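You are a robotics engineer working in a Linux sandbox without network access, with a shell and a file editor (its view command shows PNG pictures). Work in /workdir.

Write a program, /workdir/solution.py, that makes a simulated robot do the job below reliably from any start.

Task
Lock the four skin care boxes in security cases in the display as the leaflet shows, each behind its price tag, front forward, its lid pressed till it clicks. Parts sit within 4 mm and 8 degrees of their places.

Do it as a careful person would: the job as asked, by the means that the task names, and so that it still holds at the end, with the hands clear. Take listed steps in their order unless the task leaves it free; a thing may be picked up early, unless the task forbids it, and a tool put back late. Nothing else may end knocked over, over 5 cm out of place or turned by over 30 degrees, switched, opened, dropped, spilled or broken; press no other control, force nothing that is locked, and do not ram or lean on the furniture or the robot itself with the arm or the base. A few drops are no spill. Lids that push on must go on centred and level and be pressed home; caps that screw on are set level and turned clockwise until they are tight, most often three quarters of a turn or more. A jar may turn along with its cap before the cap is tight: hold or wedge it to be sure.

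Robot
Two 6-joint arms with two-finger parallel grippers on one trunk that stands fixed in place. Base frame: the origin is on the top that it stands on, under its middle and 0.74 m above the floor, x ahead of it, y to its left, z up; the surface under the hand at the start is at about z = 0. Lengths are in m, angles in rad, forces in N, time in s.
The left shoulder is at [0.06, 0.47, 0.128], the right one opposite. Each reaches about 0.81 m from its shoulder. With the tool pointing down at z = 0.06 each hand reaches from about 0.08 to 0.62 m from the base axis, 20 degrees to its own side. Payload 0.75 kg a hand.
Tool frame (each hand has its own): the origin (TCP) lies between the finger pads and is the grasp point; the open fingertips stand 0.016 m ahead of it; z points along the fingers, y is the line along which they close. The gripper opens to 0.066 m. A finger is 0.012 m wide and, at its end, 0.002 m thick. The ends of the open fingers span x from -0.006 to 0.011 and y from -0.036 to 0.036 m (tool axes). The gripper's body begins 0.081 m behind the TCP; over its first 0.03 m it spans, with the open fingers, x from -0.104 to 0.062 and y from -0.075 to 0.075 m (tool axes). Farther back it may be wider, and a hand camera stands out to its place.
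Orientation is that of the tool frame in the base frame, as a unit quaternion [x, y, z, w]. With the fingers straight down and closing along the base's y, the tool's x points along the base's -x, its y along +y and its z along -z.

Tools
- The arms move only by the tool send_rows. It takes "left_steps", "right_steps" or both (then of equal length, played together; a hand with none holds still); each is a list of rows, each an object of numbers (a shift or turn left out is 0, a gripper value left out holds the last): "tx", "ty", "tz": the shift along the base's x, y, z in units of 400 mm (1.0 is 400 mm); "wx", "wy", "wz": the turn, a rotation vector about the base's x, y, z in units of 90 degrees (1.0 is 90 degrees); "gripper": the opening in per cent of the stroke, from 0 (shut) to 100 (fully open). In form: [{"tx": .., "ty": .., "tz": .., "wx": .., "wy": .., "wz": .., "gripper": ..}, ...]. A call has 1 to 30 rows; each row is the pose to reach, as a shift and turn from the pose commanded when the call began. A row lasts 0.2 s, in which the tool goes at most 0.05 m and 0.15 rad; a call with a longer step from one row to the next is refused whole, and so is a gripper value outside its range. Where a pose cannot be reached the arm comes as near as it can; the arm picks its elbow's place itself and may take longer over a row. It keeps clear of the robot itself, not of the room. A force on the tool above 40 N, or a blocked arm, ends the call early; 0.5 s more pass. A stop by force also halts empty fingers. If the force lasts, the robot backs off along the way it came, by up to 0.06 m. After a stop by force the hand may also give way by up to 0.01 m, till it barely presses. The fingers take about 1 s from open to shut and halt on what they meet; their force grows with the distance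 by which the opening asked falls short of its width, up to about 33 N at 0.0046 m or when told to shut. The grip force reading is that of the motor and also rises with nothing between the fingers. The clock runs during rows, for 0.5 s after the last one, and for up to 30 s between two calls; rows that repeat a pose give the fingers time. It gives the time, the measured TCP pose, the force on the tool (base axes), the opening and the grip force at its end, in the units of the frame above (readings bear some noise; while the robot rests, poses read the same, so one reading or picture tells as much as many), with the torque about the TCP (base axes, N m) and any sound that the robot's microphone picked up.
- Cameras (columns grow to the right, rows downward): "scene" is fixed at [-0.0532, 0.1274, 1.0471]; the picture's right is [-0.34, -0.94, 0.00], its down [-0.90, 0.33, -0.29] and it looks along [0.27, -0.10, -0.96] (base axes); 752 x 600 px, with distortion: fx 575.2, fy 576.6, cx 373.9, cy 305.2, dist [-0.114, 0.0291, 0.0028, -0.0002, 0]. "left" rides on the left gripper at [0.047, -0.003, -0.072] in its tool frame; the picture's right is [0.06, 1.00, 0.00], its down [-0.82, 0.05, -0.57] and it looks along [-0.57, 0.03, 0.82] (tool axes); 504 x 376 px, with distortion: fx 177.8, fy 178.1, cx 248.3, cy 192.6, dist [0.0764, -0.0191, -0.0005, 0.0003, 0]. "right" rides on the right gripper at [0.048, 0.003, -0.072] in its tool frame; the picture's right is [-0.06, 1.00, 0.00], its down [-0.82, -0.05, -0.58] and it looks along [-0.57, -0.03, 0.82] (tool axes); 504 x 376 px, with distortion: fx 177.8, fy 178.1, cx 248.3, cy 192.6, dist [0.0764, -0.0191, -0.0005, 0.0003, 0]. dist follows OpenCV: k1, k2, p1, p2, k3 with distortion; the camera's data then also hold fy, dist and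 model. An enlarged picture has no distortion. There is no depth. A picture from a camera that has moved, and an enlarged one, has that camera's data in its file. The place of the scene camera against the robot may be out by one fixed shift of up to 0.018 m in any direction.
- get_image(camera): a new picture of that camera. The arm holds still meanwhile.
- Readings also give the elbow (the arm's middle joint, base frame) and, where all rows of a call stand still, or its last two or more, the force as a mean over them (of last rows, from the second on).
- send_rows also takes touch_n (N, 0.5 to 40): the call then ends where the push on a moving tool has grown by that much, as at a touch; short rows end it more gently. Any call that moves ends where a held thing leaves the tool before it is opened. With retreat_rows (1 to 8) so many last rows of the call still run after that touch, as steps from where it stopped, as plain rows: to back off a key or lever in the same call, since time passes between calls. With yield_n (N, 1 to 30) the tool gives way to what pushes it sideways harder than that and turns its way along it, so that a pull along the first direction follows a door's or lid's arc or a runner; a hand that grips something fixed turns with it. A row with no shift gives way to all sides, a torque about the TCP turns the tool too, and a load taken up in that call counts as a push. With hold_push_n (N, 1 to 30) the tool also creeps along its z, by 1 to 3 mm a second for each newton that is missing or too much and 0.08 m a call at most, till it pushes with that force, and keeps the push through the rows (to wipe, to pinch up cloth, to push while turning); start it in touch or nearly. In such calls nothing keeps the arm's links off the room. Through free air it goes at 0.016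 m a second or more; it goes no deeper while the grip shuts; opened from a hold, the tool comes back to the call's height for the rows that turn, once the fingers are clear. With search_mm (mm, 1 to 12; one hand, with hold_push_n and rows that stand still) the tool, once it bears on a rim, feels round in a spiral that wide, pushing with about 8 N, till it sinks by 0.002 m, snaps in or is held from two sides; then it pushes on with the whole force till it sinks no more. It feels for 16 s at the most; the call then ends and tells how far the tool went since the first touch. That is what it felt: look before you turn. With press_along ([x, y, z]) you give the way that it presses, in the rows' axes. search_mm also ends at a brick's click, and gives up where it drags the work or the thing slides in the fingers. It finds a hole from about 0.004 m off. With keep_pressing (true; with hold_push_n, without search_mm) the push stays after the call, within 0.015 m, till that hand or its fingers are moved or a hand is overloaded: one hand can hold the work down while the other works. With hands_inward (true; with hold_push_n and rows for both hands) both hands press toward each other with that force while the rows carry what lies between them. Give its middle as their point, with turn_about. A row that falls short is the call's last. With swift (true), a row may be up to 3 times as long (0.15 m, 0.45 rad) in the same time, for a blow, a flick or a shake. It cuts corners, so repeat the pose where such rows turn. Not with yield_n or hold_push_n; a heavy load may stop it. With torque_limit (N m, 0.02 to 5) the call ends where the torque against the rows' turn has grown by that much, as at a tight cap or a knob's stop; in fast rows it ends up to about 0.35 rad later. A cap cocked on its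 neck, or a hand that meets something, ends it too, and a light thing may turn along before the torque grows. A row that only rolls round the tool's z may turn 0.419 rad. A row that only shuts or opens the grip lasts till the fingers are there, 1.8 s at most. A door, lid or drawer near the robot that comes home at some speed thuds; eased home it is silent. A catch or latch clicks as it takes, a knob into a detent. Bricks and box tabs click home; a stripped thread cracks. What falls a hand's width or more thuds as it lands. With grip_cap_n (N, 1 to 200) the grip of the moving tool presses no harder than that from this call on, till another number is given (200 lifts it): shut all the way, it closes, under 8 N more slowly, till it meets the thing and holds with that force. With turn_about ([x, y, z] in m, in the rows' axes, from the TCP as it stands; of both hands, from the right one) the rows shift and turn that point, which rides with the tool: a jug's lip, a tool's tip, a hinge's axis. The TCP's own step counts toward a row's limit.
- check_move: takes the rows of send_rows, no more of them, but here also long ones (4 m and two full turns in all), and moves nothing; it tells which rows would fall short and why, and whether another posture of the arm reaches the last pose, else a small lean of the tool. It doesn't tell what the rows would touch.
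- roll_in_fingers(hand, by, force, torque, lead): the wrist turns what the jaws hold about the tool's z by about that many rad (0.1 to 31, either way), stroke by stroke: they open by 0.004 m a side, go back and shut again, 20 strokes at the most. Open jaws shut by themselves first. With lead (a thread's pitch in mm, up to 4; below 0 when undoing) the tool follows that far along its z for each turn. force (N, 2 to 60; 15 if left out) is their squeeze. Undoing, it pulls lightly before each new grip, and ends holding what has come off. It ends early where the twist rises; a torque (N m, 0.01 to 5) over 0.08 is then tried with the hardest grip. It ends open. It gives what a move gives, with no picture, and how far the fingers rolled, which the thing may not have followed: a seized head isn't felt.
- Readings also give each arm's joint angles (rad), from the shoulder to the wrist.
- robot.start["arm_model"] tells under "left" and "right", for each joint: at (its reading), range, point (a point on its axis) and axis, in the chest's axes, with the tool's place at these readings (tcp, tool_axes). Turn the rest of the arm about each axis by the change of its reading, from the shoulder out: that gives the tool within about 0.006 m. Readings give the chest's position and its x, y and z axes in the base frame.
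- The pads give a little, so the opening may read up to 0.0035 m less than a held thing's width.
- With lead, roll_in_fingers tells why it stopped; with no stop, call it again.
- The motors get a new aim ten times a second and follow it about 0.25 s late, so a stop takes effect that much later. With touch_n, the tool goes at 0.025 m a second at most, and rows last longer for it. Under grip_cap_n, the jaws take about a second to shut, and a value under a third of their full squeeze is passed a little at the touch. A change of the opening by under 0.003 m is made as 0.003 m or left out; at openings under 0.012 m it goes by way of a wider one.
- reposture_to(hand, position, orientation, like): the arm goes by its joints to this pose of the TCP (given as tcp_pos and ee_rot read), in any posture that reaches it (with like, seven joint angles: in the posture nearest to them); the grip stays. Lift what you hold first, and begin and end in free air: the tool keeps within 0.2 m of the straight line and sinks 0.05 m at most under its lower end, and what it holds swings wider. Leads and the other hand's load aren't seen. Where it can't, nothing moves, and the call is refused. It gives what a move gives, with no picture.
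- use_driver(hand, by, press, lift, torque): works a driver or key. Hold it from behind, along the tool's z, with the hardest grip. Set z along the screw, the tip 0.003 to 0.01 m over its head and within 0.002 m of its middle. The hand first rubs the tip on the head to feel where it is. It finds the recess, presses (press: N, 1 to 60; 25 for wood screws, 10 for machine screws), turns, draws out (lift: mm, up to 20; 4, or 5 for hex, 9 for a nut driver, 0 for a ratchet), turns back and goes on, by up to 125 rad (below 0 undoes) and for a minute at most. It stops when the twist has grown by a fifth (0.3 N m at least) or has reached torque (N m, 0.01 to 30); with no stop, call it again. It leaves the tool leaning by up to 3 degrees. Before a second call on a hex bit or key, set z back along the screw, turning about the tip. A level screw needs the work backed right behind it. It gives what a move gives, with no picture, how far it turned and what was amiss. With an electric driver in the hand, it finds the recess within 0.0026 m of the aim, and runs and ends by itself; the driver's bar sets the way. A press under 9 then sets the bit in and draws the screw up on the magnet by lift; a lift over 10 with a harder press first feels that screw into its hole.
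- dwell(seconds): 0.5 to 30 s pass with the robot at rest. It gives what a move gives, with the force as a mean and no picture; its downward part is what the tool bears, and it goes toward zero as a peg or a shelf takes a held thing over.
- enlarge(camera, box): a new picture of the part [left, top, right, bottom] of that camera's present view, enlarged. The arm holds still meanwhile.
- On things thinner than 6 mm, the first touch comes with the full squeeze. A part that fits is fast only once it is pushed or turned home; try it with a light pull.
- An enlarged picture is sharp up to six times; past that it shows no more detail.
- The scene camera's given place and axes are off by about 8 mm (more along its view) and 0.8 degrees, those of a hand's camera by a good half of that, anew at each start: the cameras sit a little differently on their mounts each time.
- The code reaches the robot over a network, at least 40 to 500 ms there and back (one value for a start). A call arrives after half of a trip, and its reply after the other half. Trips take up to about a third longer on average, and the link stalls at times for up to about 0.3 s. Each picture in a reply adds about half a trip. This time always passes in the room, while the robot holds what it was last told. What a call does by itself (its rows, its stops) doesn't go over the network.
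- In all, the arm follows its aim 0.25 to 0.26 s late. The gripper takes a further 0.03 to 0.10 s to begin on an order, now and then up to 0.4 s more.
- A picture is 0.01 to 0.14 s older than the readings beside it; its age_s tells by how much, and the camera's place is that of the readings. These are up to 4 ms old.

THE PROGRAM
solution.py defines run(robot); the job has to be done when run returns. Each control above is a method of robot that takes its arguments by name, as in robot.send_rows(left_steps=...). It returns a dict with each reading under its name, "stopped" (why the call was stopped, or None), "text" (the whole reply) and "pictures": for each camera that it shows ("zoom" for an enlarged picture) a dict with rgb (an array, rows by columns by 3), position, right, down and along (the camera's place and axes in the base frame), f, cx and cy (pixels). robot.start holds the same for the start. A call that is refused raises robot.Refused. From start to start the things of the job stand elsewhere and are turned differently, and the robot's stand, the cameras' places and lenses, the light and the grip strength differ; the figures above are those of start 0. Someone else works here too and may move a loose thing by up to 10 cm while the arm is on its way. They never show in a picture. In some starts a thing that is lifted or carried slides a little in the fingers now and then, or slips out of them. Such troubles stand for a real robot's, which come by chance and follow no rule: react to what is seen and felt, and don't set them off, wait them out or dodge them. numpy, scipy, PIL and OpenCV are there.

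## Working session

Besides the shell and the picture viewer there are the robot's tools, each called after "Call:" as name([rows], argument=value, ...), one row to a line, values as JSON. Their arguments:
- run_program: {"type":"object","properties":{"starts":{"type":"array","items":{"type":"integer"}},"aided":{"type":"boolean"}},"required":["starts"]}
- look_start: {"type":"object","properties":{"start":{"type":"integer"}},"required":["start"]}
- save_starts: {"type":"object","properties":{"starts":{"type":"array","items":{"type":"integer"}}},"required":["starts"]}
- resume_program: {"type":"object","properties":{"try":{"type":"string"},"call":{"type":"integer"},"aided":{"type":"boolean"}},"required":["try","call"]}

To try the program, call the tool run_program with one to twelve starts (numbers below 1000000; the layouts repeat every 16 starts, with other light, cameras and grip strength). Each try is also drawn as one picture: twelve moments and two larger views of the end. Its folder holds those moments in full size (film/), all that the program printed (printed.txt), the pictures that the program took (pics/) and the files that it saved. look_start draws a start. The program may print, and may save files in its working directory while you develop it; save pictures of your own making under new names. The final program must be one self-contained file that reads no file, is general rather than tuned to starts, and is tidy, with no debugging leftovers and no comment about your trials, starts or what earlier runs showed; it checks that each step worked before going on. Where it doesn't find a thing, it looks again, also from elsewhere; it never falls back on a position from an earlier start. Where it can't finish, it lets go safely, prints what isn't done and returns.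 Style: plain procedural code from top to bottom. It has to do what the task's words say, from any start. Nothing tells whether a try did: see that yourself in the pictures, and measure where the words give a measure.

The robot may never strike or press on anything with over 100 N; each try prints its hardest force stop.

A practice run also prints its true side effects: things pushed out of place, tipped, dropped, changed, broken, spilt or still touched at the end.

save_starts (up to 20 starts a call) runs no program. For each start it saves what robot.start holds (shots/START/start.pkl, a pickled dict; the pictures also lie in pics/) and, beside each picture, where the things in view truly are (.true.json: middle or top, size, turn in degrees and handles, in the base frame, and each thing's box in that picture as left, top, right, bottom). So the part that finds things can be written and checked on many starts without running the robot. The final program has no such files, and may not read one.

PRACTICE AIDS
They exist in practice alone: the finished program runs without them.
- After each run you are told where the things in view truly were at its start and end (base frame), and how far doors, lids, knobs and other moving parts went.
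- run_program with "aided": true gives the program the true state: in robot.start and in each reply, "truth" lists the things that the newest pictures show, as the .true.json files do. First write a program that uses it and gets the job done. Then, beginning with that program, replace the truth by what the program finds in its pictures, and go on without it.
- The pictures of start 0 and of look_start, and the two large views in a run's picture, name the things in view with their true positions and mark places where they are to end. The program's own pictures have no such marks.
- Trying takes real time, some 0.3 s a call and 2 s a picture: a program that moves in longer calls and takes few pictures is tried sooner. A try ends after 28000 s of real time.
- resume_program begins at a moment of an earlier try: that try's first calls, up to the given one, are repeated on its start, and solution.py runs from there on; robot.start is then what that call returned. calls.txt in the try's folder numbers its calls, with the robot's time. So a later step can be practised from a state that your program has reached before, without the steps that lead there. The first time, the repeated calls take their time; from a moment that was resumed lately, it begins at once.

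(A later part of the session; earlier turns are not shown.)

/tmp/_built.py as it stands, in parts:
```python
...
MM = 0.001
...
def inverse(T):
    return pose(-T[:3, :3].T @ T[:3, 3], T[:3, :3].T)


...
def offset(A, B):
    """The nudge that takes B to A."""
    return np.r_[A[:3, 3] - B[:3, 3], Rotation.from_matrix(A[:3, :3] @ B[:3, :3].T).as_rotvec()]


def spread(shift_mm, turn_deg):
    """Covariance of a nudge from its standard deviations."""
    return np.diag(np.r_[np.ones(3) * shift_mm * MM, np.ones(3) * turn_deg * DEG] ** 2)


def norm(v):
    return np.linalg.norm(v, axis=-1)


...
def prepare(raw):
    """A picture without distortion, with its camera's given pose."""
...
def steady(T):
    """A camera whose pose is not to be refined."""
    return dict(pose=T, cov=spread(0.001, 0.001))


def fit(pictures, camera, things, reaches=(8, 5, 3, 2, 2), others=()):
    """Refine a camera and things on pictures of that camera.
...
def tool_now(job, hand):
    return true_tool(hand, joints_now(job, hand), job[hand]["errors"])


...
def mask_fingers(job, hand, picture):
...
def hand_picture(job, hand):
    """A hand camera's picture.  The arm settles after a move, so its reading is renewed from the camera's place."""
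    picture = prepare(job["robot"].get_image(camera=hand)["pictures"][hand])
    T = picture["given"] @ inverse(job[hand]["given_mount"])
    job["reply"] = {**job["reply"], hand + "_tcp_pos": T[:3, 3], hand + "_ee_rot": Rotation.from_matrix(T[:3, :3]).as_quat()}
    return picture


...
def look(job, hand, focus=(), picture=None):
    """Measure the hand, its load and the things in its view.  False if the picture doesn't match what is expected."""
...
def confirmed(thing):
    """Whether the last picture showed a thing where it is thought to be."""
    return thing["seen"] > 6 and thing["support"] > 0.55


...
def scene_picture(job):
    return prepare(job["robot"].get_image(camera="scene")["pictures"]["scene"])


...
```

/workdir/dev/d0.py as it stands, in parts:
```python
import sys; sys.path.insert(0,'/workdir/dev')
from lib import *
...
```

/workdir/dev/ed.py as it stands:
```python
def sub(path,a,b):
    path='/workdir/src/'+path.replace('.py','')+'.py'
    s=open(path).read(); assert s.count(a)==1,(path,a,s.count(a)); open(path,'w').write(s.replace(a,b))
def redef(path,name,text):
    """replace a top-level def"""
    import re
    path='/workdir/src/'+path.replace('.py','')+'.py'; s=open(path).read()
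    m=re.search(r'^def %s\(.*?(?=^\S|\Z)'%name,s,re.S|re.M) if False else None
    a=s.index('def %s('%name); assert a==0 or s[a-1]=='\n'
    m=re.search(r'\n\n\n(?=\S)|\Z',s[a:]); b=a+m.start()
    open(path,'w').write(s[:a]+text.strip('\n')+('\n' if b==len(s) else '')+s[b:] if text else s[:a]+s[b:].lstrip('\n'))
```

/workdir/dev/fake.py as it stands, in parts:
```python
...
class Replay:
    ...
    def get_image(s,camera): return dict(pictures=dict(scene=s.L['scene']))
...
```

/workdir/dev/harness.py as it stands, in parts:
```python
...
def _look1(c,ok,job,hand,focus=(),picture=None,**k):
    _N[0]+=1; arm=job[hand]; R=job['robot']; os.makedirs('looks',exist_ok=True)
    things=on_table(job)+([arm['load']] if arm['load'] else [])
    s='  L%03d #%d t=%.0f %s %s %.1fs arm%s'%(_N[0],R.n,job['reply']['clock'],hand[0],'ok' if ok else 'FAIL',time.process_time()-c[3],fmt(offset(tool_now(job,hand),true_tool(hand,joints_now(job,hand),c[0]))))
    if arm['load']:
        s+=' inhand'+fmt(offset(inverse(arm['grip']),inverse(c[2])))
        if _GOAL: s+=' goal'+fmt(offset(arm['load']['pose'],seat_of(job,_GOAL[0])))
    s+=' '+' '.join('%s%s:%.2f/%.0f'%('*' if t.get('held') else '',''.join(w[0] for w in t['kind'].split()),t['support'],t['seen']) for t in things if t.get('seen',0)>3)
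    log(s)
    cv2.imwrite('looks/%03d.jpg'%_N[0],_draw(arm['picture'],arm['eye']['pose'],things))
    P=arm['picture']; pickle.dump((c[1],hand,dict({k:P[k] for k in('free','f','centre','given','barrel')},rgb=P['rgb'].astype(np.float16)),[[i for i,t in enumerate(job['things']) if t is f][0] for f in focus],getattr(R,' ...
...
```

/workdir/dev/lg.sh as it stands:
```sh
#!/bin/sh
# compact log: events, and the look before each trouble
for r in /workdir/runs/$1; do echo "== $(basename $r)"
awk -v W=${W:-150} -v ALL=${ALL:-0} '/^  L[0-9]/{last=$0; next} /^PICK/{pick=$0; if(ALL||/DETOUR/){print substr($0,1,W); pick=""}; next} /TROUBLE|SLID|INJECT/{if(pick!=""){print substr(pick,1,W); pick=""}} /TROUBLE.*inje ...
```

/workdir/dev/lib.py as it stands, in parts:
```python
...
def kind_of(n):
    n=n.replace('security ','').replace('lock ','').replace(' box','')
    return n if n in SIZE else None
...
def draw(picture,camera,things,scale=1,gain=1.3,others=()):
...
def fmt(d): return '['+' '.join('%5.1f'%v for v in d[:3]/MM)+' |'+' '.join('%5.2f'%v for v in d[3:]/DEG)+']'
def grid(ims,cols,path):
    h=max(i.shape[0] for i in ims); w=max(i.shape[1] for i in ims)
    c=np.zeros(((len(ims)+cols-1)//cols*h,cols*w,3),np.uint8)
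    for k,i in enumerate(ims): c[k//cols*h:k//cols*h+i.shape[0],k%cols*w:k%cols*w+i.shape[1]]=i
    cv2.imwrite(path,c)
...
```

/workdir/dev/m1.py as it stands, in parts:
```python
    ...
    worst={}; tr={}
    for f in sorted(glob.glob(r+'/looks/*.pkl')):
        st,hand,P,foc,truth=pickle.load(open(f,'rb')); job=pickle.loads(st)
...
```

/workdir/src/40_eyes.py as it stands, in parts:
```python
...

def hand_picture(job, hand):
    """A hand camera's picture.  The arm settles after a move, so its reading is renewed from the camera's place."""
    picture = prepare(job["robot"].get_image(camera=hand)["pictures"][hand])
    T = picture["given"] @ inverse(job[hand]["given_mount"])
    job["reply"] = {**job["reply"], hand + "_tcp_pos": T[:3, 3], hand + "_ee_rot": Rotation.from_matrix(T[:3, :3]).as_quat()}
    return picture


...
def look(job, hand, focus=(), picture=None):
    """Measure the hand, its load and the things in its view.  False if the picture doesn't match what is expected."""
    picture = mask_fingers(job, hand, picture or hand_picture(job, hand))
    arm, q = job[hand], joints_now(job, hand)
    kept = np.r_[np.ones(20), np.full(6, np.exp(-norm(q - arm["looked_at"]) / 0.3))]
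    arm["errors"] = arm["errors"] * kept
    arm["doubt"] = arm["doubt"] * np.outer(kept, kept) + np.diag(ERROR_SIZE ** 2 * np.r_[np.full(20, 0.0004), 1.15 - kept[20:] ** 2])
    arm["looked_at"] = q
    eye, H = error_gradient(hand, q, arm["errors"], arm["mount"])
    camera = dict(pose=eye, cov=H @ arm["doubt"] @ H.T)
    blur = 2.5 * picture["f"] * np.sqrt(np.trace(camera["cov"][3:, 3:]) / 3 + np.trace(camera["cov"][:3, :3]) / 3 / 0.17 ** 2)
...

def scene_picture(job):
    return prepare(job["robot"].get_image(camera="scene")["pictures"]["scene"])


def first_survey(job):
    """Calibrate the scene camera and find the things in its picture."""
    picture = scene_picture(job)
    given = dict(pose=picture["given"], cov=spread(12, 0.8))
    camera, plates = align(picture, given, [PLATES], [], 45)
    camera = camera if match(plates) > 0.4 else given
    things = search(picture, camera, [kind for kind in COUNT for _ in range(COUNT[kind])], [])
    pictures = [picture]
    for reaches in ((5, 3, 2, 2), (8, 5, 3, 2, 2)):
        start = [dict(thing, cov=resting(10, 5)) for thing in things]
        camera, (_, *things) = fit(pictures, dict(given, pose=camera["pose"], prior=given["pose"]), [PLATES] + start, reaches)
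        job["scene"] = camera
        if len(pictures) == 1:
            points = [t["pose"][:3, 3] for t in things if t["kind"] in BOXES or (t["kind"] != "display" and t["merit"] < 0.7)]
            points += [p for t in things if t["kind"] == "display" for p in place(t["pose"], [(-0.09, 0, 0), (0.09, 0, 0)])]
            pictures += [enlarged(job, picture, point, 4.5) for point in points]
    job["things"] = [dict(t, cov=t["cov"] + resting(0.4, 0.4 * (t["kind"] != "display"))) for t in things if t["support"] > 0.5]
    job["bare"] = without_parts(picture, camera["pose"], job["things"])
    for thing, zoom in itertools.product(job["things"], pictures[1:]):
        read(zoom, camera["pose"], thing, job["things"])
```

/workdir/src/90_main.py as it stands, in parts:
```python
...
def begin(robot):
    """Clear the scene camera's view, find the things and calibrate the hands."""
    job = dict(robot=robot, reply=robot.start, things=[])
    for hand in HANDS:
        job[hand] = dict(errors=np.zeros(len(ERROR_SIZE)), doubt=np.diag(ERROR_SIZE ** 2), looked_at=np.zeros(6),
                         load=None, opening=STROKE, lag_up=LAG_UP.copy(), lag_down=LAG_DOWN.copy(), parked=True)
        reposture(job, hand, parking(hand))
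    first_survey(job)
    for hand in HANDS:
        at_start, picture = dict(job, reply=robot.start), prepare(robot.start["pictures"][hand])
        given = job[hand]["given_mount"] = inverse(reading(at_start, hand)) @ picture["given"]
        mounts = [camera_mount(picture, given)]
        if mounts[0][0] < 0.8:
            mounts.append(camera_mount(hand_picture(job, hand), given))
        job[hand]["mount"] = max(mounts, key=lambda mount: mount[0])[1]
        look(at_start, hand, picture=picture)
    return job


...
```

```bash
cd /workdir && cat > dev/m2.py <<'E'
import sys,re; sys.path.insert(0,'/workdir/dev')
from lib import *
# true lid - box and lid - case offsets while a lid goes down
for r in sorted(sum((glob.glob('runs/'+a) for a in sys.argv[1:]),[])):
    line=''; last=None
    for f in sorted(glob.glob(r+'/looks/*.pkl')):
        st,hand,P,foc,truth=pickle.load(open(f,'rb')); job=pickle.loads(st); L=job[hand]['load']
        if not truth or not L or 'lid' not in L['kind']: continue
        lids=[u for u in truth if kind_of(u['name'])==L['kind'] and u['centre'][2]>0.06 and norm(np.array(u['centre'])-tool_now(job,hand)[:3,3])<0.03]
        if not lids: continue
        c=np.array(lids[0]['centre']); h=c[2]-(0.103 if 'tall' in L['kind'] else 0.067)
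        near=lambda w:[np.array(u['centre']) for u in truth if w in u['name'] and 'leaflet' not in u['name'] and norm(c[:2]-u['centre'][:2])<0.02]
        if h<0.03 and near(' box') and near('case'):
            key=(L['kind'],round(near('case')[0][1],2))
            if key!=last: line+='\n  %s %s:'%(f[-7:-4],L['kind'][:4]); last=key
            line+=' %.0f[b%.0f,%.0f c%.0f,%.0f%s]'%(h/MM,*((c-near(' box')[0])[:2]/MM),*((c-near('case')[0])[:2]/MM),' t%d'%lids[0]['tilt'] if lids[0]['tilt']>2 else '')
    print(r[5:],line.replace('-0','0'))
E
python dev/m2.py '018*' '019_start3[357]' | cut -c1-420; cat dev/d0.py | head -30
```

```text
018_start32 
  069 wide: 27[b0,-1 c-1,0] 16[b0,-1 c-1,0] 12[b1,0 c0,1] 1[b1,-1 c0,0]
  079 wide: 26[b1,1 c0,0] 17[b2,1 c1,0] 16[b3,0 c2,-1] 15[b0,2 c-1,1] 15[b1,1 c0,0] 3[b1,1 c0,0]
  089 tall: 27[b2,-1 c1,0] 18[b2,0 c1,1] 14[b2,-1 c2,0] 13[b1,0 c1,1] 13[b1,-2 c1,-1] 4[b0,0 c0,1]
  101 tall: 27[b1,2 c2,3] 17[b1,3 c2,4] 15[b1,4 c2,5] 15[b1,4 c2,4] 16[b1,3 c1,4] 12[b1,5 c1,6 t11] 28[b0,-1 c1,0] 19[b-1,0 c0,1] 12[b0,-1 c1,0] 5[b0,-1 c1,0]
019_start33 
  088 wide: 26[b1,2 c2,1] 16[b1,2 c2,1] 13[b1,2 c2,1] 12[b0,2 c1,1] 11[b-1,2 c-1,1] 11[b0,1 c0,0] 3[b0,1 c0,0]
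  102 tall: 27[b1,-1 c2,0] 16[b-1,-3 c0,-2]
  104 tall: 15[b-1,0 c0,1]
  105 tall: 15[b-1,-2 c0,-1] 15[b0,-2 c1,-1] 1[b-1,-1 c0,-1]
  115 tall: 19[b4,1 c3,0] 16[b3,1 c2,0] 16[b3,1 c2,0] 16[b2,2 c1,1] 15[b3,0 c2,-2] 15[b3,-1 c2,-3] 27[b2,0 c2,-1] 17[b1,0 c1,-1] 15[b1,-1 c1,-2] 15[b0,2 c0,1] 3[b1,1 c1,0]
019_start35 
  157 tall: 27[b3,-2 c2,-1] 16[b2,-1 c1,0] 12[b1,-1 c0,0] 2[b1,-2 c0,-1]
  165 tall: 27[b1,1 c0,-1] 27[b0,3 c-1,1] 18[b-1,3 c-2,1] 16[b1,3 c0,2] 12[b1,2 c0,1 t11] 11[b1,5 c0,4 t12] 27[b0,0 c0,-1] 16[b1,-1 c1,-2] 13[b0,-1 c0,-2] 13[b0,2 c0,1] 13[b0,0 c0,-1] 7[b1,-2 c1,-3] 7[b1,-2 c1,-3 t3] 25[b0,1 c0,1] 16[b1,1 c1,1] 12[b1,1 c1,1] 2[b0,2 c0,1]
  198 wide: 29[b1,-3 c1,-2] 17[b0,-3 c0,-2] 16[b0,-2 c0,-1] 9[b0,-4 c1,-3 t12] 8[b0,-5 c1,-5 t15] 28[b0,-2 c0,-2] 13[b-1,-1 c-1,-1] 12[b-1,0 c-1,0] 1[b-1,0 c-1,0]
019_start37 
  075 wide: 27[b-3,2 c-2,1] 27[b-2,0 c-1,-1] 18[b-2,1 c-1,0] 15[b-2,1 c-1,0] 14[b-1,-1 c-1,-2] 14[b-1,-1 c-1,-2] 14[b-1,-1 c-1,-2] 13[b-1,-1 c-1,-2] 13[b-1,-1 c-1,-2] 13[b0,-1 c0,-2] 13[b0,-1 c0,-2] 13[b0,-1 c0,-2] 3[b-1,1 c0,0]
  092 wide: 21[b1,2 c0,2] 19[b2,-2 c1,-2] 13[b1,-1 c0,-1] 10[b2,-2 c1,-2] 10[b2,-1 c1,-1] 10[b1,-1 c1,-1] 9[b2,-1 c2,-1] 9[b2,-1 c2,-1] 11[b1,-1 c1,-1] 3[b-1,0 c0,0]
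  108 tall: 26[b0,2 c1,1] 22[b0,3 c1,2] 16[b1,3 c2,2] 16[b0,1 c1,0] 2[b0,1 c1,1]
  118 tall: 28[b-3,1 c-2,0] 26[b-2,0 c-1,-1] 17[b-3,3 c-2,2] 16[b-2,3 c-1,1] 15[b0,-1 c1,-2] 14[b-2,-1 c-1,-2] 14[b-1,-2 c0,-3] 14[b-1,-1 c0,-2] 14[b-2,0 c-1,-1] 14[b-1,0 c0,-1] 3[b-1,2 c0,1]
import sys; sys.path.insert(0,'/workdir/dev')
from lib import *
def drops(pat='017_*'):
    for f in sorted(glob.glob('/workdir/runs/%s/drop_*.pkl'%pat)):
        D=pickle.load(open(f,'rb')); D['name']=f.split('_start')[1].replace('/drop_','.')[:-4]; D['job']=pickle.loads(D['state']); D['zoom']['rgb']=D['zoom']['rgb'].astype(np.float32); yield D
if __name__=='__main__':
    ims=[]
    for D in drops():
        u=D['true']; Z=D['zoom']; job=D['job']; t=job['things'][D['index']]
        print(D['name'],D['kind'],'from',t['pose'][:3,3],'to',u['centre'],'tilt',u.get('tilt'),'moved %.0f'%(norm(t['pose'][:2,3]-u['centre'][:2])*1000))
        uv,dp=project(Z,job['scene']['pose'],np.array(u['centre'])); r=int(0.085*Z['f']/dp)
        im=cv2.getRectSubPix(np.clip(Z['rgb']*1.4,0,255).astype(np.uint8),(2*r,2*r),tuple(map(float,uv)))[:,:,::-1]
        im=cv2.resize(im,(260,260),interpolation=cv2.INTER_AREA); cv2.putText(im,D['name']+' '+D['kind'],(3,14),0,0.5,(0,255,255),1); ims.append(im)
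    grid(ims,7,'view/f1.png')
```

```bash
cd /workdir && cp -r src /tmp/src_v4 && python - <<'E'
import sys; sys.path.insert(0,'dev')
from ed import *
redef('40_eyes','hand_picture','''
def picture_of(job, camera):
    return prepare(job["robot"].get_image(camera=camera)["pictures"][camera])
''')
redef('40_eyes','scene_picture','')
sub('40_eyes','picture or hand_picture(job, hand)','picture or picture_of(job, hand)')
sub('40_eyes','picture = scene_picture(job)','picture = picture_of(job, "scene")')
sub('70_find','picture = scene_picture(job)','picture = picture_of(job, "scene")')
sub('90_main','given = job[hand]["given_mount"] = inverse','given = inverse')
sub('90_main','hand_picture(job, hand)','picture_of(job, hand)')
E
grep -n "scene_picture\|hand_picture" -r src dev/*.py | cut -c1-120; grep -E "L08[0-9]|L09[0-5]|SLID|TROUBLE|PICK" runs/019_start40/log.txt | sed -n '/L080/,/L095/p' | sed 's/arm\[[^]]*\]//; s/  */ /g' | cut -c1-200
```

```text
 L080 #267 t=421 l FAIL 0.5s inhand[ 2.3 0.1 1.7 | 0.29 0.40 0.06] goal[ -1.6 -0.1 12.1 | 0.31 -0.64 -0.13] *s:0.96/45
 L081 #271 t=426 l ok 0.0s s:1.00/46
PICK #271 t=426 serum [0.08 0.12 0.049] left tilt -0 cost 0.0 slot 0 read
 L082 #273 t=431 l ok 0.1s s:0.92/40 wl:1.00/29 wl:0.83/11
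 L083 #275 t=433 l ok 0.0s s:0.99/50 wl:0.94/16
 L084 #277 t=434 l ok 0.1s s:1.00/50 wl:1.00/17
 SLID 0.5s [-18.3 -0.0 6.9 | 0.31 -20.46 -0.19]
 L085 #280 t=439 l ok 0.9s inhand[-18.2 -0.1 6.7 | 0.41 -20.51 -0.20] goal[-20.6 0.5 89.7 | 0.25 20.61 0.29] d:0.62/244 nc:0.89/22 dc:0.87/26 sf:0.75/22 tl:0.89/49 tc:0.44/30 wl:0.98/16 *s:0.91/23
 L086 #282 t=442 l ok 0.1s inhand[ 0.7 -0.1 -0.5 | 0.06 0.21 0.06] goal[ -4.4 -0.4 87.4 |-0.08 -0.08 0.29] d:0.62/124 dc:0.68/30 sf:0.94/34 tl:1.00/41 wc:0.99/25 tc:0.76/9 tc:1.00/19 *s:0.88/24
 L087 #284 t=443 l ok 0.1s inhand[ 0.0 0.1 -0.1 |-0.06 -0.01 -0.11] goal[ -4.4 -1.9 86.8 |-0.78 -0.08 0.59] d:0.66/117 dc:0.63/30 sf:0.94/38 tl:0.94/41 wc:0.97/25 tc:0.81/9 tc:1.00/18 *s:0.88/24
 L088 #286 t=444 l ok 0.1s inhand[ 0.0 0.1 -0.0 |-0.05 -0.01 -0.03] goal[ -4.1 0.3 86.2 |-0.35 0.25 0.07] d:0.70/121 dc:0.79/30 sf:0.93/33 tl:0.93/40 wc:1.00/25 tc:0.78/9 tc:0.96/19 *s:0.88/24
 L089 #288 t=446 l ok 0.1s inhand[ 0.0 -0.0 -0.0 | 0.01 0.00 0.06] goal[ -4.1 -1.5 85.3 |-0.24 0.08 0.17] d:0.76/119 dc:0.67/30 sf:0.96/32 tl:0.94/40 wc:0.98/25 tc:0.76/9 tc:0.97/19 *s:0.88/24
 L090 #290 t=447 l ok 0.1s inhand[ -0.0 0.1 0.0 |-0.07 0.00 -0.09] goal[ -3.8 -1.7 85.5 |-0.36 -0.10 0.06] d:0.79/116 dc:0.79/30 sf:0.96/32 tl:0.89/37 wc:0.98/24 tc:0.81/9 tc:0.93/19 *s:0.88/24
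 L091 #292 t=448 l ok 0.1s inhand[ 0.0 0.0 0.0 |-0.01 0.02 0.01] goal[ -1.3 -1.7 85.9 |-0.55 -0.37 0.02] d:0.77/110 dc:0.66/28 sf:0.94/35 tl:0.88/36 wc:0.97/22 tc:0.00/9 tc:1.00/19 *s:0.88/24
 L092 #294 t=449 l ok 0.1s inhand[ -0.0 -0.0 0.0 | 0.02 -0.03 0.02] goal[ -4.2 -1.6 85.2 |-0.48 0.04 0.35] d:0.76/114 dc:0.66/30 sf:0.94/33 tl:0.89/37 wc:0.95/23 tc:0.79/9 tc:1.00/19 *s:0.88/24
 L093 #296 t=450 l ok 0.1s inhand[ 0.0 -0.0 0.0 | 0.01 0.01 -0.01] goal[ -4.3 -2.2 85.6 |-0.46 -0.15 0.13] d:0.75/113 dc:0.64/30 sf:0.96/33 tl:0.87/36 wc:0.95/23 tc:0.81/9 tc:1.00/19 *s:0.88/24
 L094 #298 t=451 l ok 0.1s inhand[ -0.0 0.0 0.0 |-0.01 0.01 0.01] goal[ -1.6 -1.5 85.8 |-0.55 -0.29 0.14] d:0.77/108 dc:0.78/26 sf:0.97/35 tl:0.86/35 wc:1.00/20 tc:0.00/9 tc:1.00/19 *s:0.88/24
 L095 #300 t=452 l ok 0.1s inhand[ 0.0 0.0 -0.0 |-0.03 -0.02 -0.02] goal[ -1.3 -1.2 85.8 |-0.44 -0.32 0.16] d:0.73/108 dc:0.82/28 sf:0.94/34 tl:0.88/34 wc:1.00/22 tc:0.00/7 tc:1.00/19 *s:0.88/24
```

```bash
cd /workdir && cat > dev/e1.py <<'E'
import sys,re; sys.path.insert(0,'/workdir/dev')
from lib import *
# every look with a load: the believed centre against the true one
def held(pats):
  for r in sorted(sum((glob.glob('/workdir/runs/'+a) for a in pats),[])):
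    fs=sorted(glob.glob(r+'/looks/*.pkl'))
    for f in fs:
        st,hand,P,foc,truth=pickle.load(open(f,'rb')); job=pickle.loads(st); L=job[hand]['load']
        if truth and L:
            same=[u for u in truth if kind_of(u['name'])==L['kind']]
            T=tool_now(job,hand)@inverse(job[hand]['grip'])
            u=min(same,key=lambda u:norm(u['centre']-T[:3,3]),default=None)
            if u is not None and norm(u['centre']-T[:3,3])<0.04:
                P['rgb']=P['rgb'].astype(np.float32); yield f[14:-4].replace('/looks',''),job,hand,P,foc,u
if __name__=='__main__':
    E=[]
    for name,job,hand,P,foc,u in held(sys.argv[1:]):
        g=job[hand]['grip']; ok=look(job,hand,[job['things'][i] for i in foc],picture=P); L=job[hand]['load']
        e=(L['pose'][:3,3]-u['centre'])/MM; tilt=np.degrees(np.arccos(np.clip(L['pose'][2,2],-1,1))); E.append(np.r_[e,tilt-u['tilt']])
        d=offset(inverse(job[hand]['grip']),inverse(g))
        if ok and (norm(e)>4.5 or abs(tilt-u['tilt'])>3.5) or not confirmed(L) or L['support']<0.7: print(name,L['kind'],ok,'err',e.round(0),'tilt %.0f/%d'%(tilt,u['tilt']),'%.2f/%.0f'%(L['support'],L['seen']),fmt(d) if norm(d[:3])>0.002 else '')
    print(len(E),np.percentile(np.abs(E),[50,90,99],axis=0).round(1))
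E
time python dev/e1.py '018*' '019*' | sed 's/  */ /g' | tail -60
```

```text
018_start32/084 wide lid True err [-0. -0. 0.] tilt 0/0 0.68/75 
019_start34/234 wide lid True err [ 0. -0. -0.] tilt 0/0 0.69/75 
019_start34/236 wide lid True err [-0. -0. -0.] tilt 0/1 0.69/75 
019_start36/116 tall lid True err [-0. 0. -1.] tilt 0/0 0.67/61 
019_start36/117 tall lid True err [ 0. 0. -0.] tilt 0/1 0.67/61 
019_start36/118 tall lid True err [ 0. 1. -1.] tilt 1/0 0.64/61 
019_start36/119 tall lid True err [ 0. 1. -1.] tilt 0/0 0.66/61 
019_start36/120 tall lid True err [ 0. 1. -0.] tilt 0/0 0.66/61 
019_start36/121 tall lid True err [-0. 1. -1.] tilt 1/0 0.65/61 
019_start38/038 wide case True err [-1. -1. 2.] tilt 180/1 1.00/48 
019_start38/068 serum True err [ 1. -2. 1.] tilt 1/1 0.64/60 
019_start38/119 tall lid True err [ 1. 0. -0.] tilt 0/1 0.70/59 
019_start38/124 tall lid True err [ 1. 1. -0.] tilt 0/1 0.64/59 
019_start40/085 serum True err [-22. 1. -7.] tilt 21/0 0.91/23 [-18.2 -0.1 6.7 | 0.41 -20.51 -0.20]
019_start40/086 serum True err [-18. -0. -15.] tilt 0/20 0.88/24 
019_start40/087 serum True err [-18. -1. -14.] tilt 1/20 0.88/24 
019_start40/088 serum True err [-19. -0. -15.] tilt 1/19 0.88/24 
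019_start40/089 serum True err [-19. -0. -15.] tilt 0/20 0.88/24 
019_start40/090 serum True err [-19. -0. -14.] tilt 0/20 0.88/24 
019_start40/091 serum True err [-20. -1. -15.] tilt 1/20 0.88/24 
019_start40/092 serum True err [-20. -2. -15.] tilt 0/19 0.88/24 
019_start40/093 serum True err [-20. -1. -15.] tilt 0/20 0.88/24 
019_start40/094 serum True err [-20. -1. -15.] tilt 1/20 0.88/24 
019_start40/095 serum True err [-20. -1. -15.] tilt 0/20 0.88/24 
019_start40/096 serum True err [-20. -1. -16.] tilt 1/20 0.88/24 
019_start40/109 serum True err [-24. 0. -8.] tilt 22/1 0.91/23 [-21.4 0.0 6.6 | 0.10 -21.67 -0.17]
019_start40/110 serum True err [-20. -0. -16.] tilt 1/20 0.91/23 
019_start40/111 serum True err [-20. -1. -15.] tilt 0/20 0.91/23 
019_start40/112 serum True err [-21. -1. -15.] tilt 0/20 0.91/23 
019_start40/113 serum True err [-21. -0. -15.] tilt 1/19 0.91/23 
019_start40/114 serum True err [-21. -1. -15.] tilt 0/20 0.91/23 
019_start40/115 serum True err [-22. -0. -15.] tilt 0/20 0.91/23 
019_start40/116 serum True err [-22. -0. -15.] tilt 0/20 0.91/23 
019_start40/117 serum True err [-22. -1. -15.] tilt 0/20 0.91/23 
019_start40/118 serum True err [-21. -1. -15.] tilt 0/20 0.91/23 
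019_start40/203 tall lid True err [-1. 5. -3.] tilt 15/15 1.00/62 
019_start40/204 tall lid True err [-0. 5. -4.] tilt 17/17 1.00/62 
019_start40/205 tall lid True err [-1. 7. -3.] tilt 18/18 1.00/62 
019_start40/206 tall lid True err [-1. 7. -3.] tilt 20/20 1.00/62 
019_start40/207 tall lid True err [ 1. 7. -5.] tilt 22/22 1.00/62 
019_start40/208 tall lid True err [-0. 5. -4.] tilt 23/23 0.97/62 
019_start40/209 tall lid True err [-0. 6. -3.] tilt 25/25 0.98/62 
019_start40/210 tall lid True err [-0. 6. -3.] tilt 27/27 0.96/62 
019_start40/219 tall lid True err [-1. 4. -2.] tilt 23/23 0.91/62 
019_start40/222 tall lid True err [ 0. 3. -4.] tilt 21/21 0.93/62 
019_start40/223 tall lid True err [ 1. 4. -3.] tilt 20/20 0.98/62 
801 [[ 0.6 0.8 0.6 0.4]
 [ 1.5 1.9 1.7 0.8]
 [21. 4.1 14.9 19.7]]
real	2m25.147s
user	2m23.971s
sys	0m0.722s
```

```bash
cd /workdir && cat > /tmp/a.py <<'E'
import sys; sys.path.insert(0,'/workdir/dev')
from e1 import *
ims=[]
for name,job,hand,P,foc,u in held(['019_start40','019_start38']):
    if name[-6:] not in('40/085','40/109','38/068','40/080'): continue
    arm=job[hand]; P=mask_fingers(job,hand,P); eye=steady(arm['mount'])
    load=dict(arm['load'],held=False,pose=inverse(arm['grip']),cov=spread(2,3))
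    f=fit([P],eye,[load],(5,3,2))[1][0]; print(name,f['support'],f['seen'],fmt(offset(f['pose'],load['pose'])),u['centre'],(tool_now(job,hand)@load['pose'])[:3,3],arm['grip'][:3,3])
    ims.append(draw(P,eye['pose'],[f],3,2.0)[200:1000,480:1030])
grid(ims,4,'view/f1.png')
E
python /tmp/a.py
```

```text
019_start38/068 0.9122087233752466 58.800903330072806 [ -0.9   0.4  -0.1 |-1.19  2.66  0.20] [0.265, 0.126, 0.144] [0.264 0.125 0.144] [ 0.001 -0.     0.042]
019_start40/080 0.6278568736888743 45.0 [  1.1   0.2   0.7 |-0.08  0.31 -0.34] [0.081, 0.119, 0.061] [0.081 0.12  0.063] [0.    0.008 0.007]
019_start40/085 0.632671719495516 33.825491906703036 [  1.5  -0.7   0.5 | 0.84 -2.20 -0.01] [0.265, 0.176, 0.157] [0.263 0.177 0.157] [ 0.    -0.002  0.043]
019_start40/109 0.7589974604036206 33.79065907530578 [  1.6   0.3  -0.7 | 0.06 -0.57  0.05] [0.264, 0.178, 0.157] [0.263 0.177 0.157] [ 0.    -0.002  0.043]
```

View /workdir/view/f1.png

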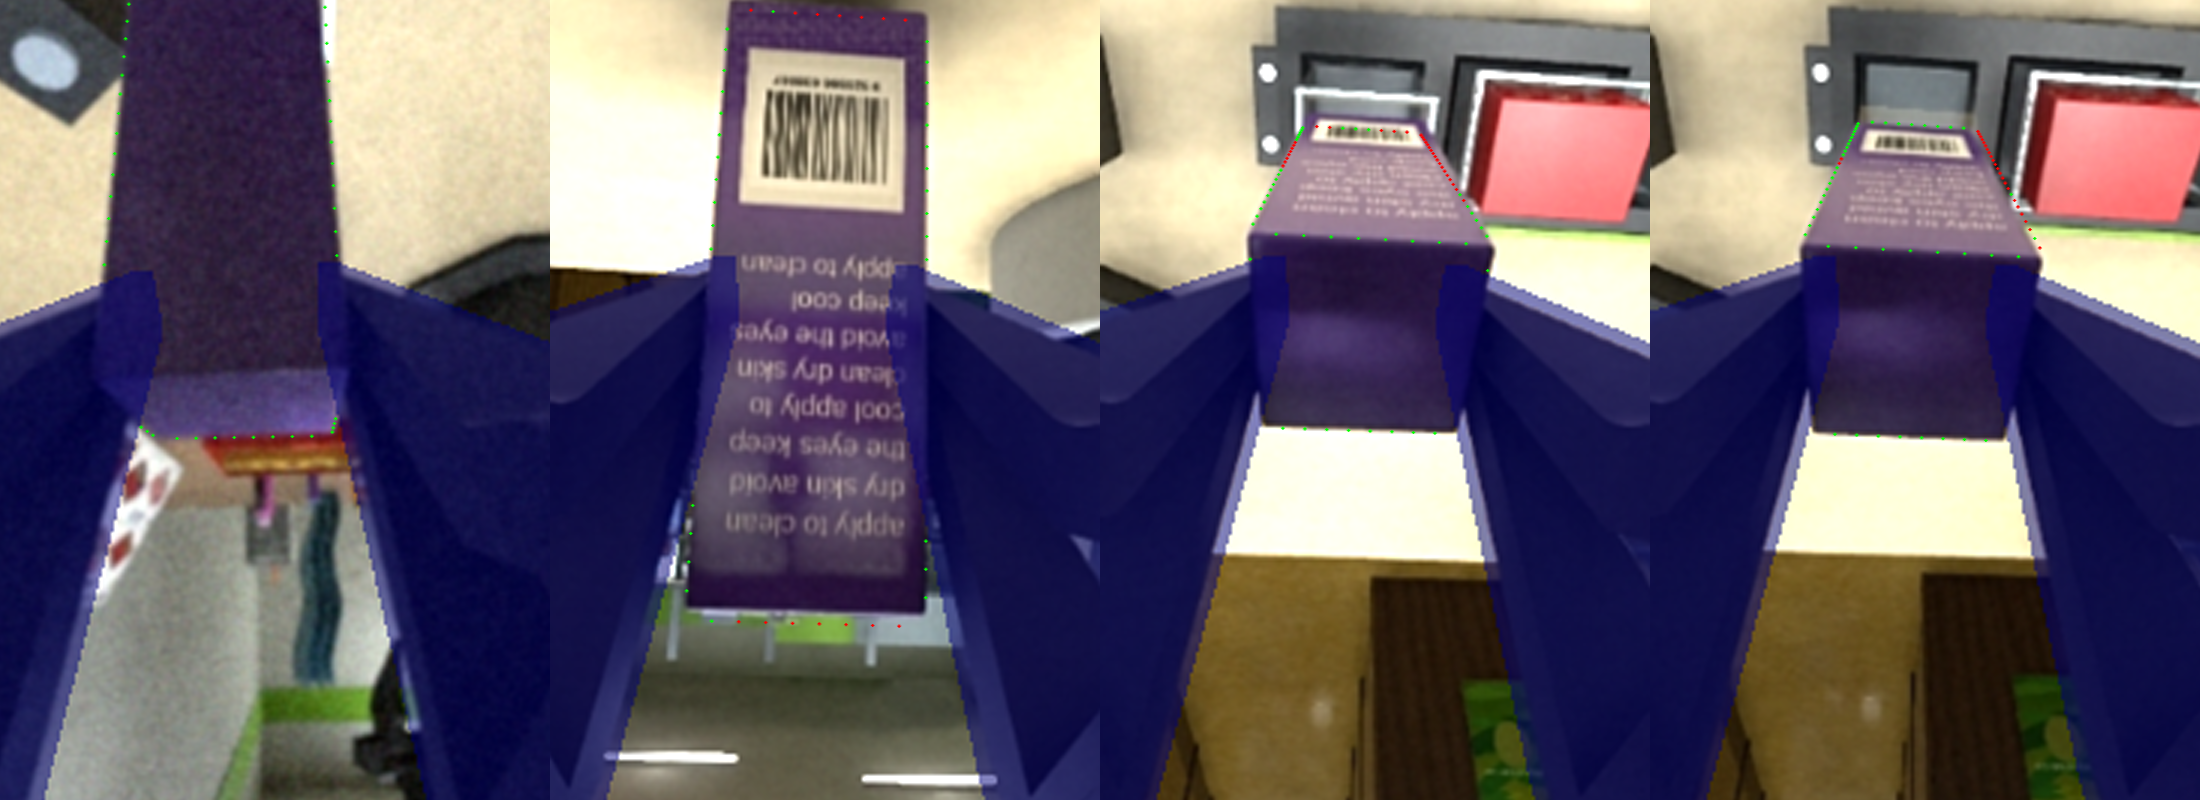

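```bash
cd /workdir && grep -h SLID runs/01[3-9]*/log.txt | sed 's/  */ /g' | awk '{$2=""; print}' | sort | uniq | head -70 | paste - - | cut -c1-200; dev/lg.sh '019_start3[68]' | cut -c1-170 | awk '/^==/{n=0} n++<26'
```

```text
SLID  [ -0.1 0.2 15.8 |-0.57 -0.37 -0.01]	SLID  [ -0.1 0.4 -3.7 | 5.15 2.31 -0.73]
SLID  [ -0.2 0.1 -0.8 | 0.38 12.55 -0.58]	SLID  [ -0.4 0.0 -0.7 |-0.20 12.71 0.17]
SLID  [ -1.0 -0.1 0.3 | 0.08 7.85 0.02]	SLID  [ -1.8 -0.2 13.4 | 1.28 0.09 0.09]
SLID  [ -1.9 -0.0 -0.2 |-0.28 0.23 -0.36]	SLID  [ -2.0 0.1 0.1 |-0.23 0.31 0.02]
SLID  [ -2.1 -0.1 -0.4 | 0.05 0.21 0.14]	SLID  [ -2.4 -0.0 -0.3 | 0.28 -0.25 0.16]
SLID  [ 0.1 -0.1 16.7 | 0.15 -0.46 0.02]	SLID  [ 0.2 -0.1 5.5 | 0.16 -0.10 0.06]
SLID  [ 0.4 -0.0 7.0 | 0.09 -2.03 0.18]	SLID  [ 0.4 -0.1 3.4 | 0.14 0.20 0.05]
SLID  [ 0.6 -0.1 14.1 |-0.10 0.11 0.06]	SLID  [ 1.2 0.0 7.0 | 0.11 -0.52 0.27]
SLID  [ 1.3 0.2 -0.2 |-0.26 0.09 0.23]	SLID  [ 1.6 0.0 10.7 |-0.10 -0.34 -0.24]
SLID  [ 1.6 0.1 -1.1 |-0.45 10.31 0.25]	SLID  [ 2.2 0.0 0.1 | 0.18 0.13 -0.43]
SLID  [ 2.4 0.1 1.7 | 0.25 0.27 0.03]	SLID  [-12.9 -0.2 -2.9 |-0.90 -24.77 0.37]
SLID  [-15.0 1.6 8.5 | 0.34 -20.02 -0.27]	SLID  [-18.3 -0.0 6.9 | 0.31 -20.46 -0.19]
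SLID  [-21.5 0.0 6.8 | 0.13 -21.63 -0.13]	
== 019_start36
PICK #9 t=6 wide case [ 0.379 -0.08   0.025] right tilt -0 cost 1.3 slot 2 
  INJECT drop in row 9 of 20
  FITS1 wide case 14s m0.93 z35 t26a err[ 1 -1 -1]/26 | m0.89 z41 t123a err[-1 -1  5]/26 | m0.81 z53 t165a err[-19   6  17]/26
  FOUND wide case [ 0.342 -0.061  0.035] m0.87 z35 t26a err[ 0  0 -1]/26 slot None
SURVEY #31 14.5s wc~(342,-61,35) []
PICK #79 t=142 wide case [0.374 0.218 0.025] left tilt -0 cost 1.3 slot 1 
  INJECT drop in row 2 of 27
  FITS2 wide case 1s m0.87 z25 t180 err[2 0 0]/0 | m0.83 z25 t0 err[1 0 0]/0 | m0.45 z33 t0 err[-2 86  0]/0
  FOUND wide case [0.373 0.222 0.025] m0.87 z25 t180 err[2 0 0]/0 slot None
SURVEY #102 1.0s wc~(373,222,25) []
PICK #102 t=171 wide case [0.373 0.222 0.025] left tilt -45 cost 14.7 DETOUR [0.38  0.22  0.032] 
 L031 #106 t=181 l FAIL 0.3s  d:0.42/80 nc:1.00/4 dc:0.65/21 tl:0.72/10 wc:0.33/133 wc:0.41/7
  TROUBLE the wide case is not seen where it was
SURVEY #111 0.1s wc~(373,222,25) []
PICK #111 t=191 wide case [0.373 0.222 0.025] left tilt -45 cost 14.7 DETOUR [0.38  0.22  0.032] 
 L033 #115 t=199 l FAIL 0.3s  d:0.46/87 nc:1.00/4 dc:0.60/22 tl:0.74/10 wc:0.28/132 wc:0.39/8
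  TROUBLE the wide case is not seen where it was
SURVEY #120 0.1s wc~(373,222,26) []
PICK #120 t=210 wide case [0.373 0.222 0.026] left tilt -45 cost 14.7 DETOUR [0.38  0.22  0.032] 
 L036 #126 t=219 l FAIL 0.3s  d:0.49/86 nc:1.00/4 dc:0.61/22 tl:0.72/10 wc:0.24/133 wc:0.40/7
  TROUBLE the wide case is not seen where it was
SURVEY #131 0.1s wc~(372,222,26) []
PICK #131 t=230 wide case [0.372 0.222 0.026] left tilt -45 cost 14.7 DETOUR [0.38  0.22  0.032] 
 L038 #135 t=238 l FAIL 0.3s  d:0.46/84 nc:1.00/4 dc:0.58/22 tl:0.79/10 wc:0.28/132 wc:0.38/8
  TROUBLE the wide case is not seen where it was
== 019_start38
PICK #9 t=6 wide case [0.393 0.019 0.025] left tilt 0 cost 1.5 slot 2 
 L004 #14 t=21 l ok 0.2s  d:0.55/118 dc:0.69/35 wl:0.88/31 tl:1.00/24 wc:0.83/56 tc:0.59/27 wc:0.00/100
  TROUBLE the wide case is not seen where it was
  FITS1 wide case 1s m0.87 z25 t180 err[1 0 0]/0 | m0.85 z25 t0 err[ 1 -1  0]/0 | m0.56 z25 t180 err[-18  10   0]/0
  FOUND wide case [ 0.354 -0.071  0.025] m0.87 z25 t180 err[1 0 0]/0 slot None
SURVEY #25 1.5s wc~(354,-71,25) []
PICK #25 t=32 wide case [ 0.354 -0.071  0.025] left tilt -54 cost 16.7 DETOUR [0.14  0.    0.032] 
 L007 #32 t=46 l FAIL 0.3s  d:0.50/109 s:0.86/6 nc:0.88/15 tl:0.35/14 wl:0.16/14 tc:0.51/18 wc:0.13/123
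  TROUBLE the wide case is not seen where it was
SURVEY #38 0.1s wc~(354,-71,26) []
PICK #38 t=59 wide case [ 0.354 -0.071  0.026] left tilt -54 cost 16.8 DETOUR [0.14  0.    0.032] 
 L009 #43 t=71 l FAIL 0.3s  d:0.49/111 s:0.98/6 nc:0.77/17 tl:0.35/14 wl:0.19/13 tc:0.51/18 wc:0.16/112
  TROUBLE the wide case is not seen where it was
SURVEY #49 0.2s wc~(354,-71,26) []
PICK #49 t=84 wide case [ 0.354 -0.071  0.026] left tilt -54 cost 16.8 DETOUR [0.14  0.    0.032] 
 L011 #54 t=95 l FAIL 0.3s  d:0.50/113 s:0.78/7 nc:0.83/20 tl:0.33/14 wl:0.23/12 tc:0.51/18 wc:0.16/113
  TROUBLE the wide case is not seen where it was
SURVEY #60 0.2s wc~(354,-71,26) []
SURVEY #98 0.1s wc~(354,-71,25) []
PICK #121 t=191 wide case [ 0.355 -0.069  0.025] right tilt 9 cost 13.1 DETOUR [0.14  0.    0.025] 
 L037 #128 t=202 r ok 0.2s  d:0.49/122 dc:0.76/32 tl:1.00/4 wc:1.00/6 wc:1.00/59
  SLID 0.6s [  1.3   0.2  -0.2 |-0.26  0.09  0.23]
PICK #135 t=214 wide case [0.139 0.001 0.025] left tilt -45 cost 16.6 DETOUR [0.06  0.14  0.032] 
 L041 #142 t=233 l FAIL 0.2s  d:0.36/33 wl:0.95/7 wc:0.36/126
  TROUBLE the wide case is not seen where it was
```

```bash
cd /workdir && dev/lg.sh '019_start35' | cut -c1-175 | sed -n '1,62p'
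```

```text
== 019_start35
PICK #11 t=6 wide case [0.37  0.293 0.025] left tilt 0 cost 1.3 slot 2 
 L004 #15 t=21 l ok 0.2s  d:0.67/76 sf:0.85/28 tl:1.00/4 wl:0.78/38 tc:0.70/40 wc:0.04/99
  TROUBLE the wide case is not seen where it was
  FITS1 wide case 26s m0.83 z25 t0 err[ 1 -1  0]/0 | m0.83 z77 t129a err[-24  -5  52]/0 | m0.74 z59 t130a err[-14  -5  34]/0
  FOUND wide case [0.427 0.282 0.025] m0.91 z25 t0 err[ 0 -1  0]/0 slot None
SURVEY #31 27.2s []
PICK #121 t=216 day cream [0.404 0.184 0.029] left tilt -0 cost 0.0 slot 2 read
  INJECT drop in row 2 of 3
  FITS2 day cream 0s m0.90 z42 t0 err[ 0 -1 -1]/0
  FOUND day cream [0.265 0.017 0.047] m0.78 z47 t2a err[-2  2  4]/0 slot None
SURVEY #149 0.7s []
 L052 #168 t=334 r ok 0.1s  d:0.52/163 s:1.00/47 dc:0.83/22 tl:1.00/50 tl:0.94/18 wl:1.00/21 wc:1.00/17
  TROUBLE it is not seen which way round the day cream is
SURVEY #175 0.2s []
PICK #194 t=404 day cream [0.267 0.014 0.042] right tilt -0 cost 3.7 DETOUR [0.14  0.02  0.031] 
 L061 #198 t=412 r ok 0.2s  d:0.85/153 s:0.42/24 dc:0.85/44 tl:0.63/26 wl:0.69/28 tc:1.00/29 wc:1.00/14
  TROUBLE the fingers did not close on the day cream
SURVEY #206 0.2s []
PICK #228 t=503 day cream [0.266 0.014 0.042] right tilt -0 cost 3.7 DETOUR [0.14  0.02  0.031] 
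 L070 #232 t=512 r ok 0.1s  d:0.82/148 s:0.40/23 dc:0.94/46 tl:0.66/26 wl:0.69/28 tc:1.00/29 wc:1.00/13
  TROUBLE the fingers did not close on the day cream
SURVEY #240 0.2s []
PICK #379 t=869 day cream [0.266 0.014 0.042] right tilt -0 cost 3.7 DETOUR [0.14  0.02  0.031] 
 L124 #385 t=879 r ok 0.1s  d:0.79/130 dc:0.91/47 sf:0.88/35 wl:0.74/35 tc:1.00/16 wc:1.00/13
  TROUBLE the fingers did not close on the day cream
SURVEY #392 0.1s []
PICK #414 t=969 day cream [0.267 0.014 0.042] right tilt -0 cost 3.7 DETOUR [0.14  0.02  0.031] 
 L133 #418 t=977 r ok 0.1s  d:0.80/130 dc:0.98/44 sf:0.88/36 wl:0.73/34 tc:1.00/16 wc:1.00/13
  TROUBLE the fingers did not close on the day cream
SURVEY #425 0.1s []
PICK #446 t=1060 day cream [0.266 0.014 0.042] left tilt -0 cost 3.6 DETOUR [0.14  0.02  0.031] 
 L143 #452 t=1070 l ok 0.1s  d:0.96/111 dc:0.91/44 sf:0.87/46 wl:0.76/24 tc:1.00/17 wc:1.00/27
  TROUBLE the fingers did not close on the day cream
SURVEY #459 0.1s []
PICK #480 t=1152 day cream [0.267 0.014 0.042] left tilt 0 cost 3.7 DETOUR [0.14  0.02  0.031] 
 L152 #484 t=1161 l ok 0.1s  d:0.83/160 s:0.79/20 nc:0.80/36 dc:0.90/45 sf:0.14/16 tl:0.97/31 wc:1.00/18
  TROUBLE the fingers did not close on the day cream
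SURVEY #491 0.1s []
PICK #541 t=1212 tall lid [0.168 0.184 0.017] left tilt 0 cost 0.4 slot 0 
 L164 #549 t=1236 l ok 0.1s  d:0.69/45 tl:0.93/69
  SLID 0.4s [  1.6   0.0  10.7 |-0.10 -0.34 -0.24]
 L168 #559 t=1256 l ok 0.1s  inhand[ 0.0 -0.0 -0.1 | 0.39 -0.09 -0.01] goal[ -0.3 -0.5 14.9 |-0.04 -0.43 -0.27] d:0.88/83 nc:1.00/13 wl:1.00/32 wc:1.00/23 *tl:0.99/59
  SLID 0.4s [  1.6   0.1  -1.1 |-0.45 10.31  0.25]
 L170 #563 t=1260 l ok 0.1s  inhand[ 0.1 -0.0 -0.1 |-0.04 0.47 0.05] goal[ -0.0 0.9 10.6 |-12.49 -1.29 -0.94] d:0.88/75 nc:0.91/13 wl:1.00/34 wc:1.00/22 *tl:0.92/63
  TROUBLE the tall lid does not go in
 L179 #583 t=1286 l ok 0.2s  inhand[ 0.4 -0.0 -0.4 | 0.16 2.23 -0.07] goal[ 0.7 -5.5 6.7 | 3.22 0.26 -0.01] d:0.75/128 s:0.08/10 dc:0.89/19 tl:0.89/31 wl:0.73/14 tc:1.00/9 wc:
  TROUBLE the tall lid slid in the fingers
   #651 t=1330 send_rows   left hand out of reach, approached as far as the arm can: row 1 (row 1: the arm would meet the robot's body; short by 0.004
PICK #647 t=1314 wide lid [0.219 0.421 0.017] left tilt -10 cost 2.3 slot 1 
 L183 #650 t=1329 l ok 0.0s  wl:1.00/82
  TROUBLE the left arm fell short: out of reach
SURVEY #657 0.1s []
PICK #735 t=1372 wide lid [ 0.139 -0.283  0.017] right tilt 1 cost 2.0 DETOUR [0.14  0.    0.017] 
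  INJECT drop in row 11 of 17
  FITS3 wide lid 0s m1.00 z17 t180 err[-1  0  0]/0 | m1.00 z17 t0 err[ 0 -1  0]/0 | m0.38 z17 t0 err[ 0 -1  0]/0
  FOUND wide lid [ 0.153 -0.036  0.017] m1.00 z17 t180 err[-1  0  0]/0 slot None
SURVEY #755 0.7s []
PICK #755 t=1425 wide lid [ 0.153 -0.036  0.017] left tilt 9 cost 3.3 slot 1 read
 L200 #771 t=1455 l ok 0.1s  inhand[ 0.1 0.1 0.1 |-0.15 0.33 -0.10] goal[ -0.3 -0.6 15.8 |-0.22 -0.06 0.06] d:0.90/87 s:0.00/6 dc:0.70/27 sf:1.00/10 tl:0.96/23 tl:1.00/22 wc:1
  SLID 0.5s [ -0.2   0.1  -0.8 | 0.38 12.55 -0.58]
 L202 #775 t=1460 l ok 0.1s  inhand[ 0.1 0.0 -0.4 | 0.09 3.02 0.45] goal[ 0.7 -4.9 7.5 |14.82 -0.77 -0.09] d:0.90/101 s:0.00/10 dc:0.64/33 sf:1.00/11 tl:0.81/12 tl:1.00/20 wc:
```

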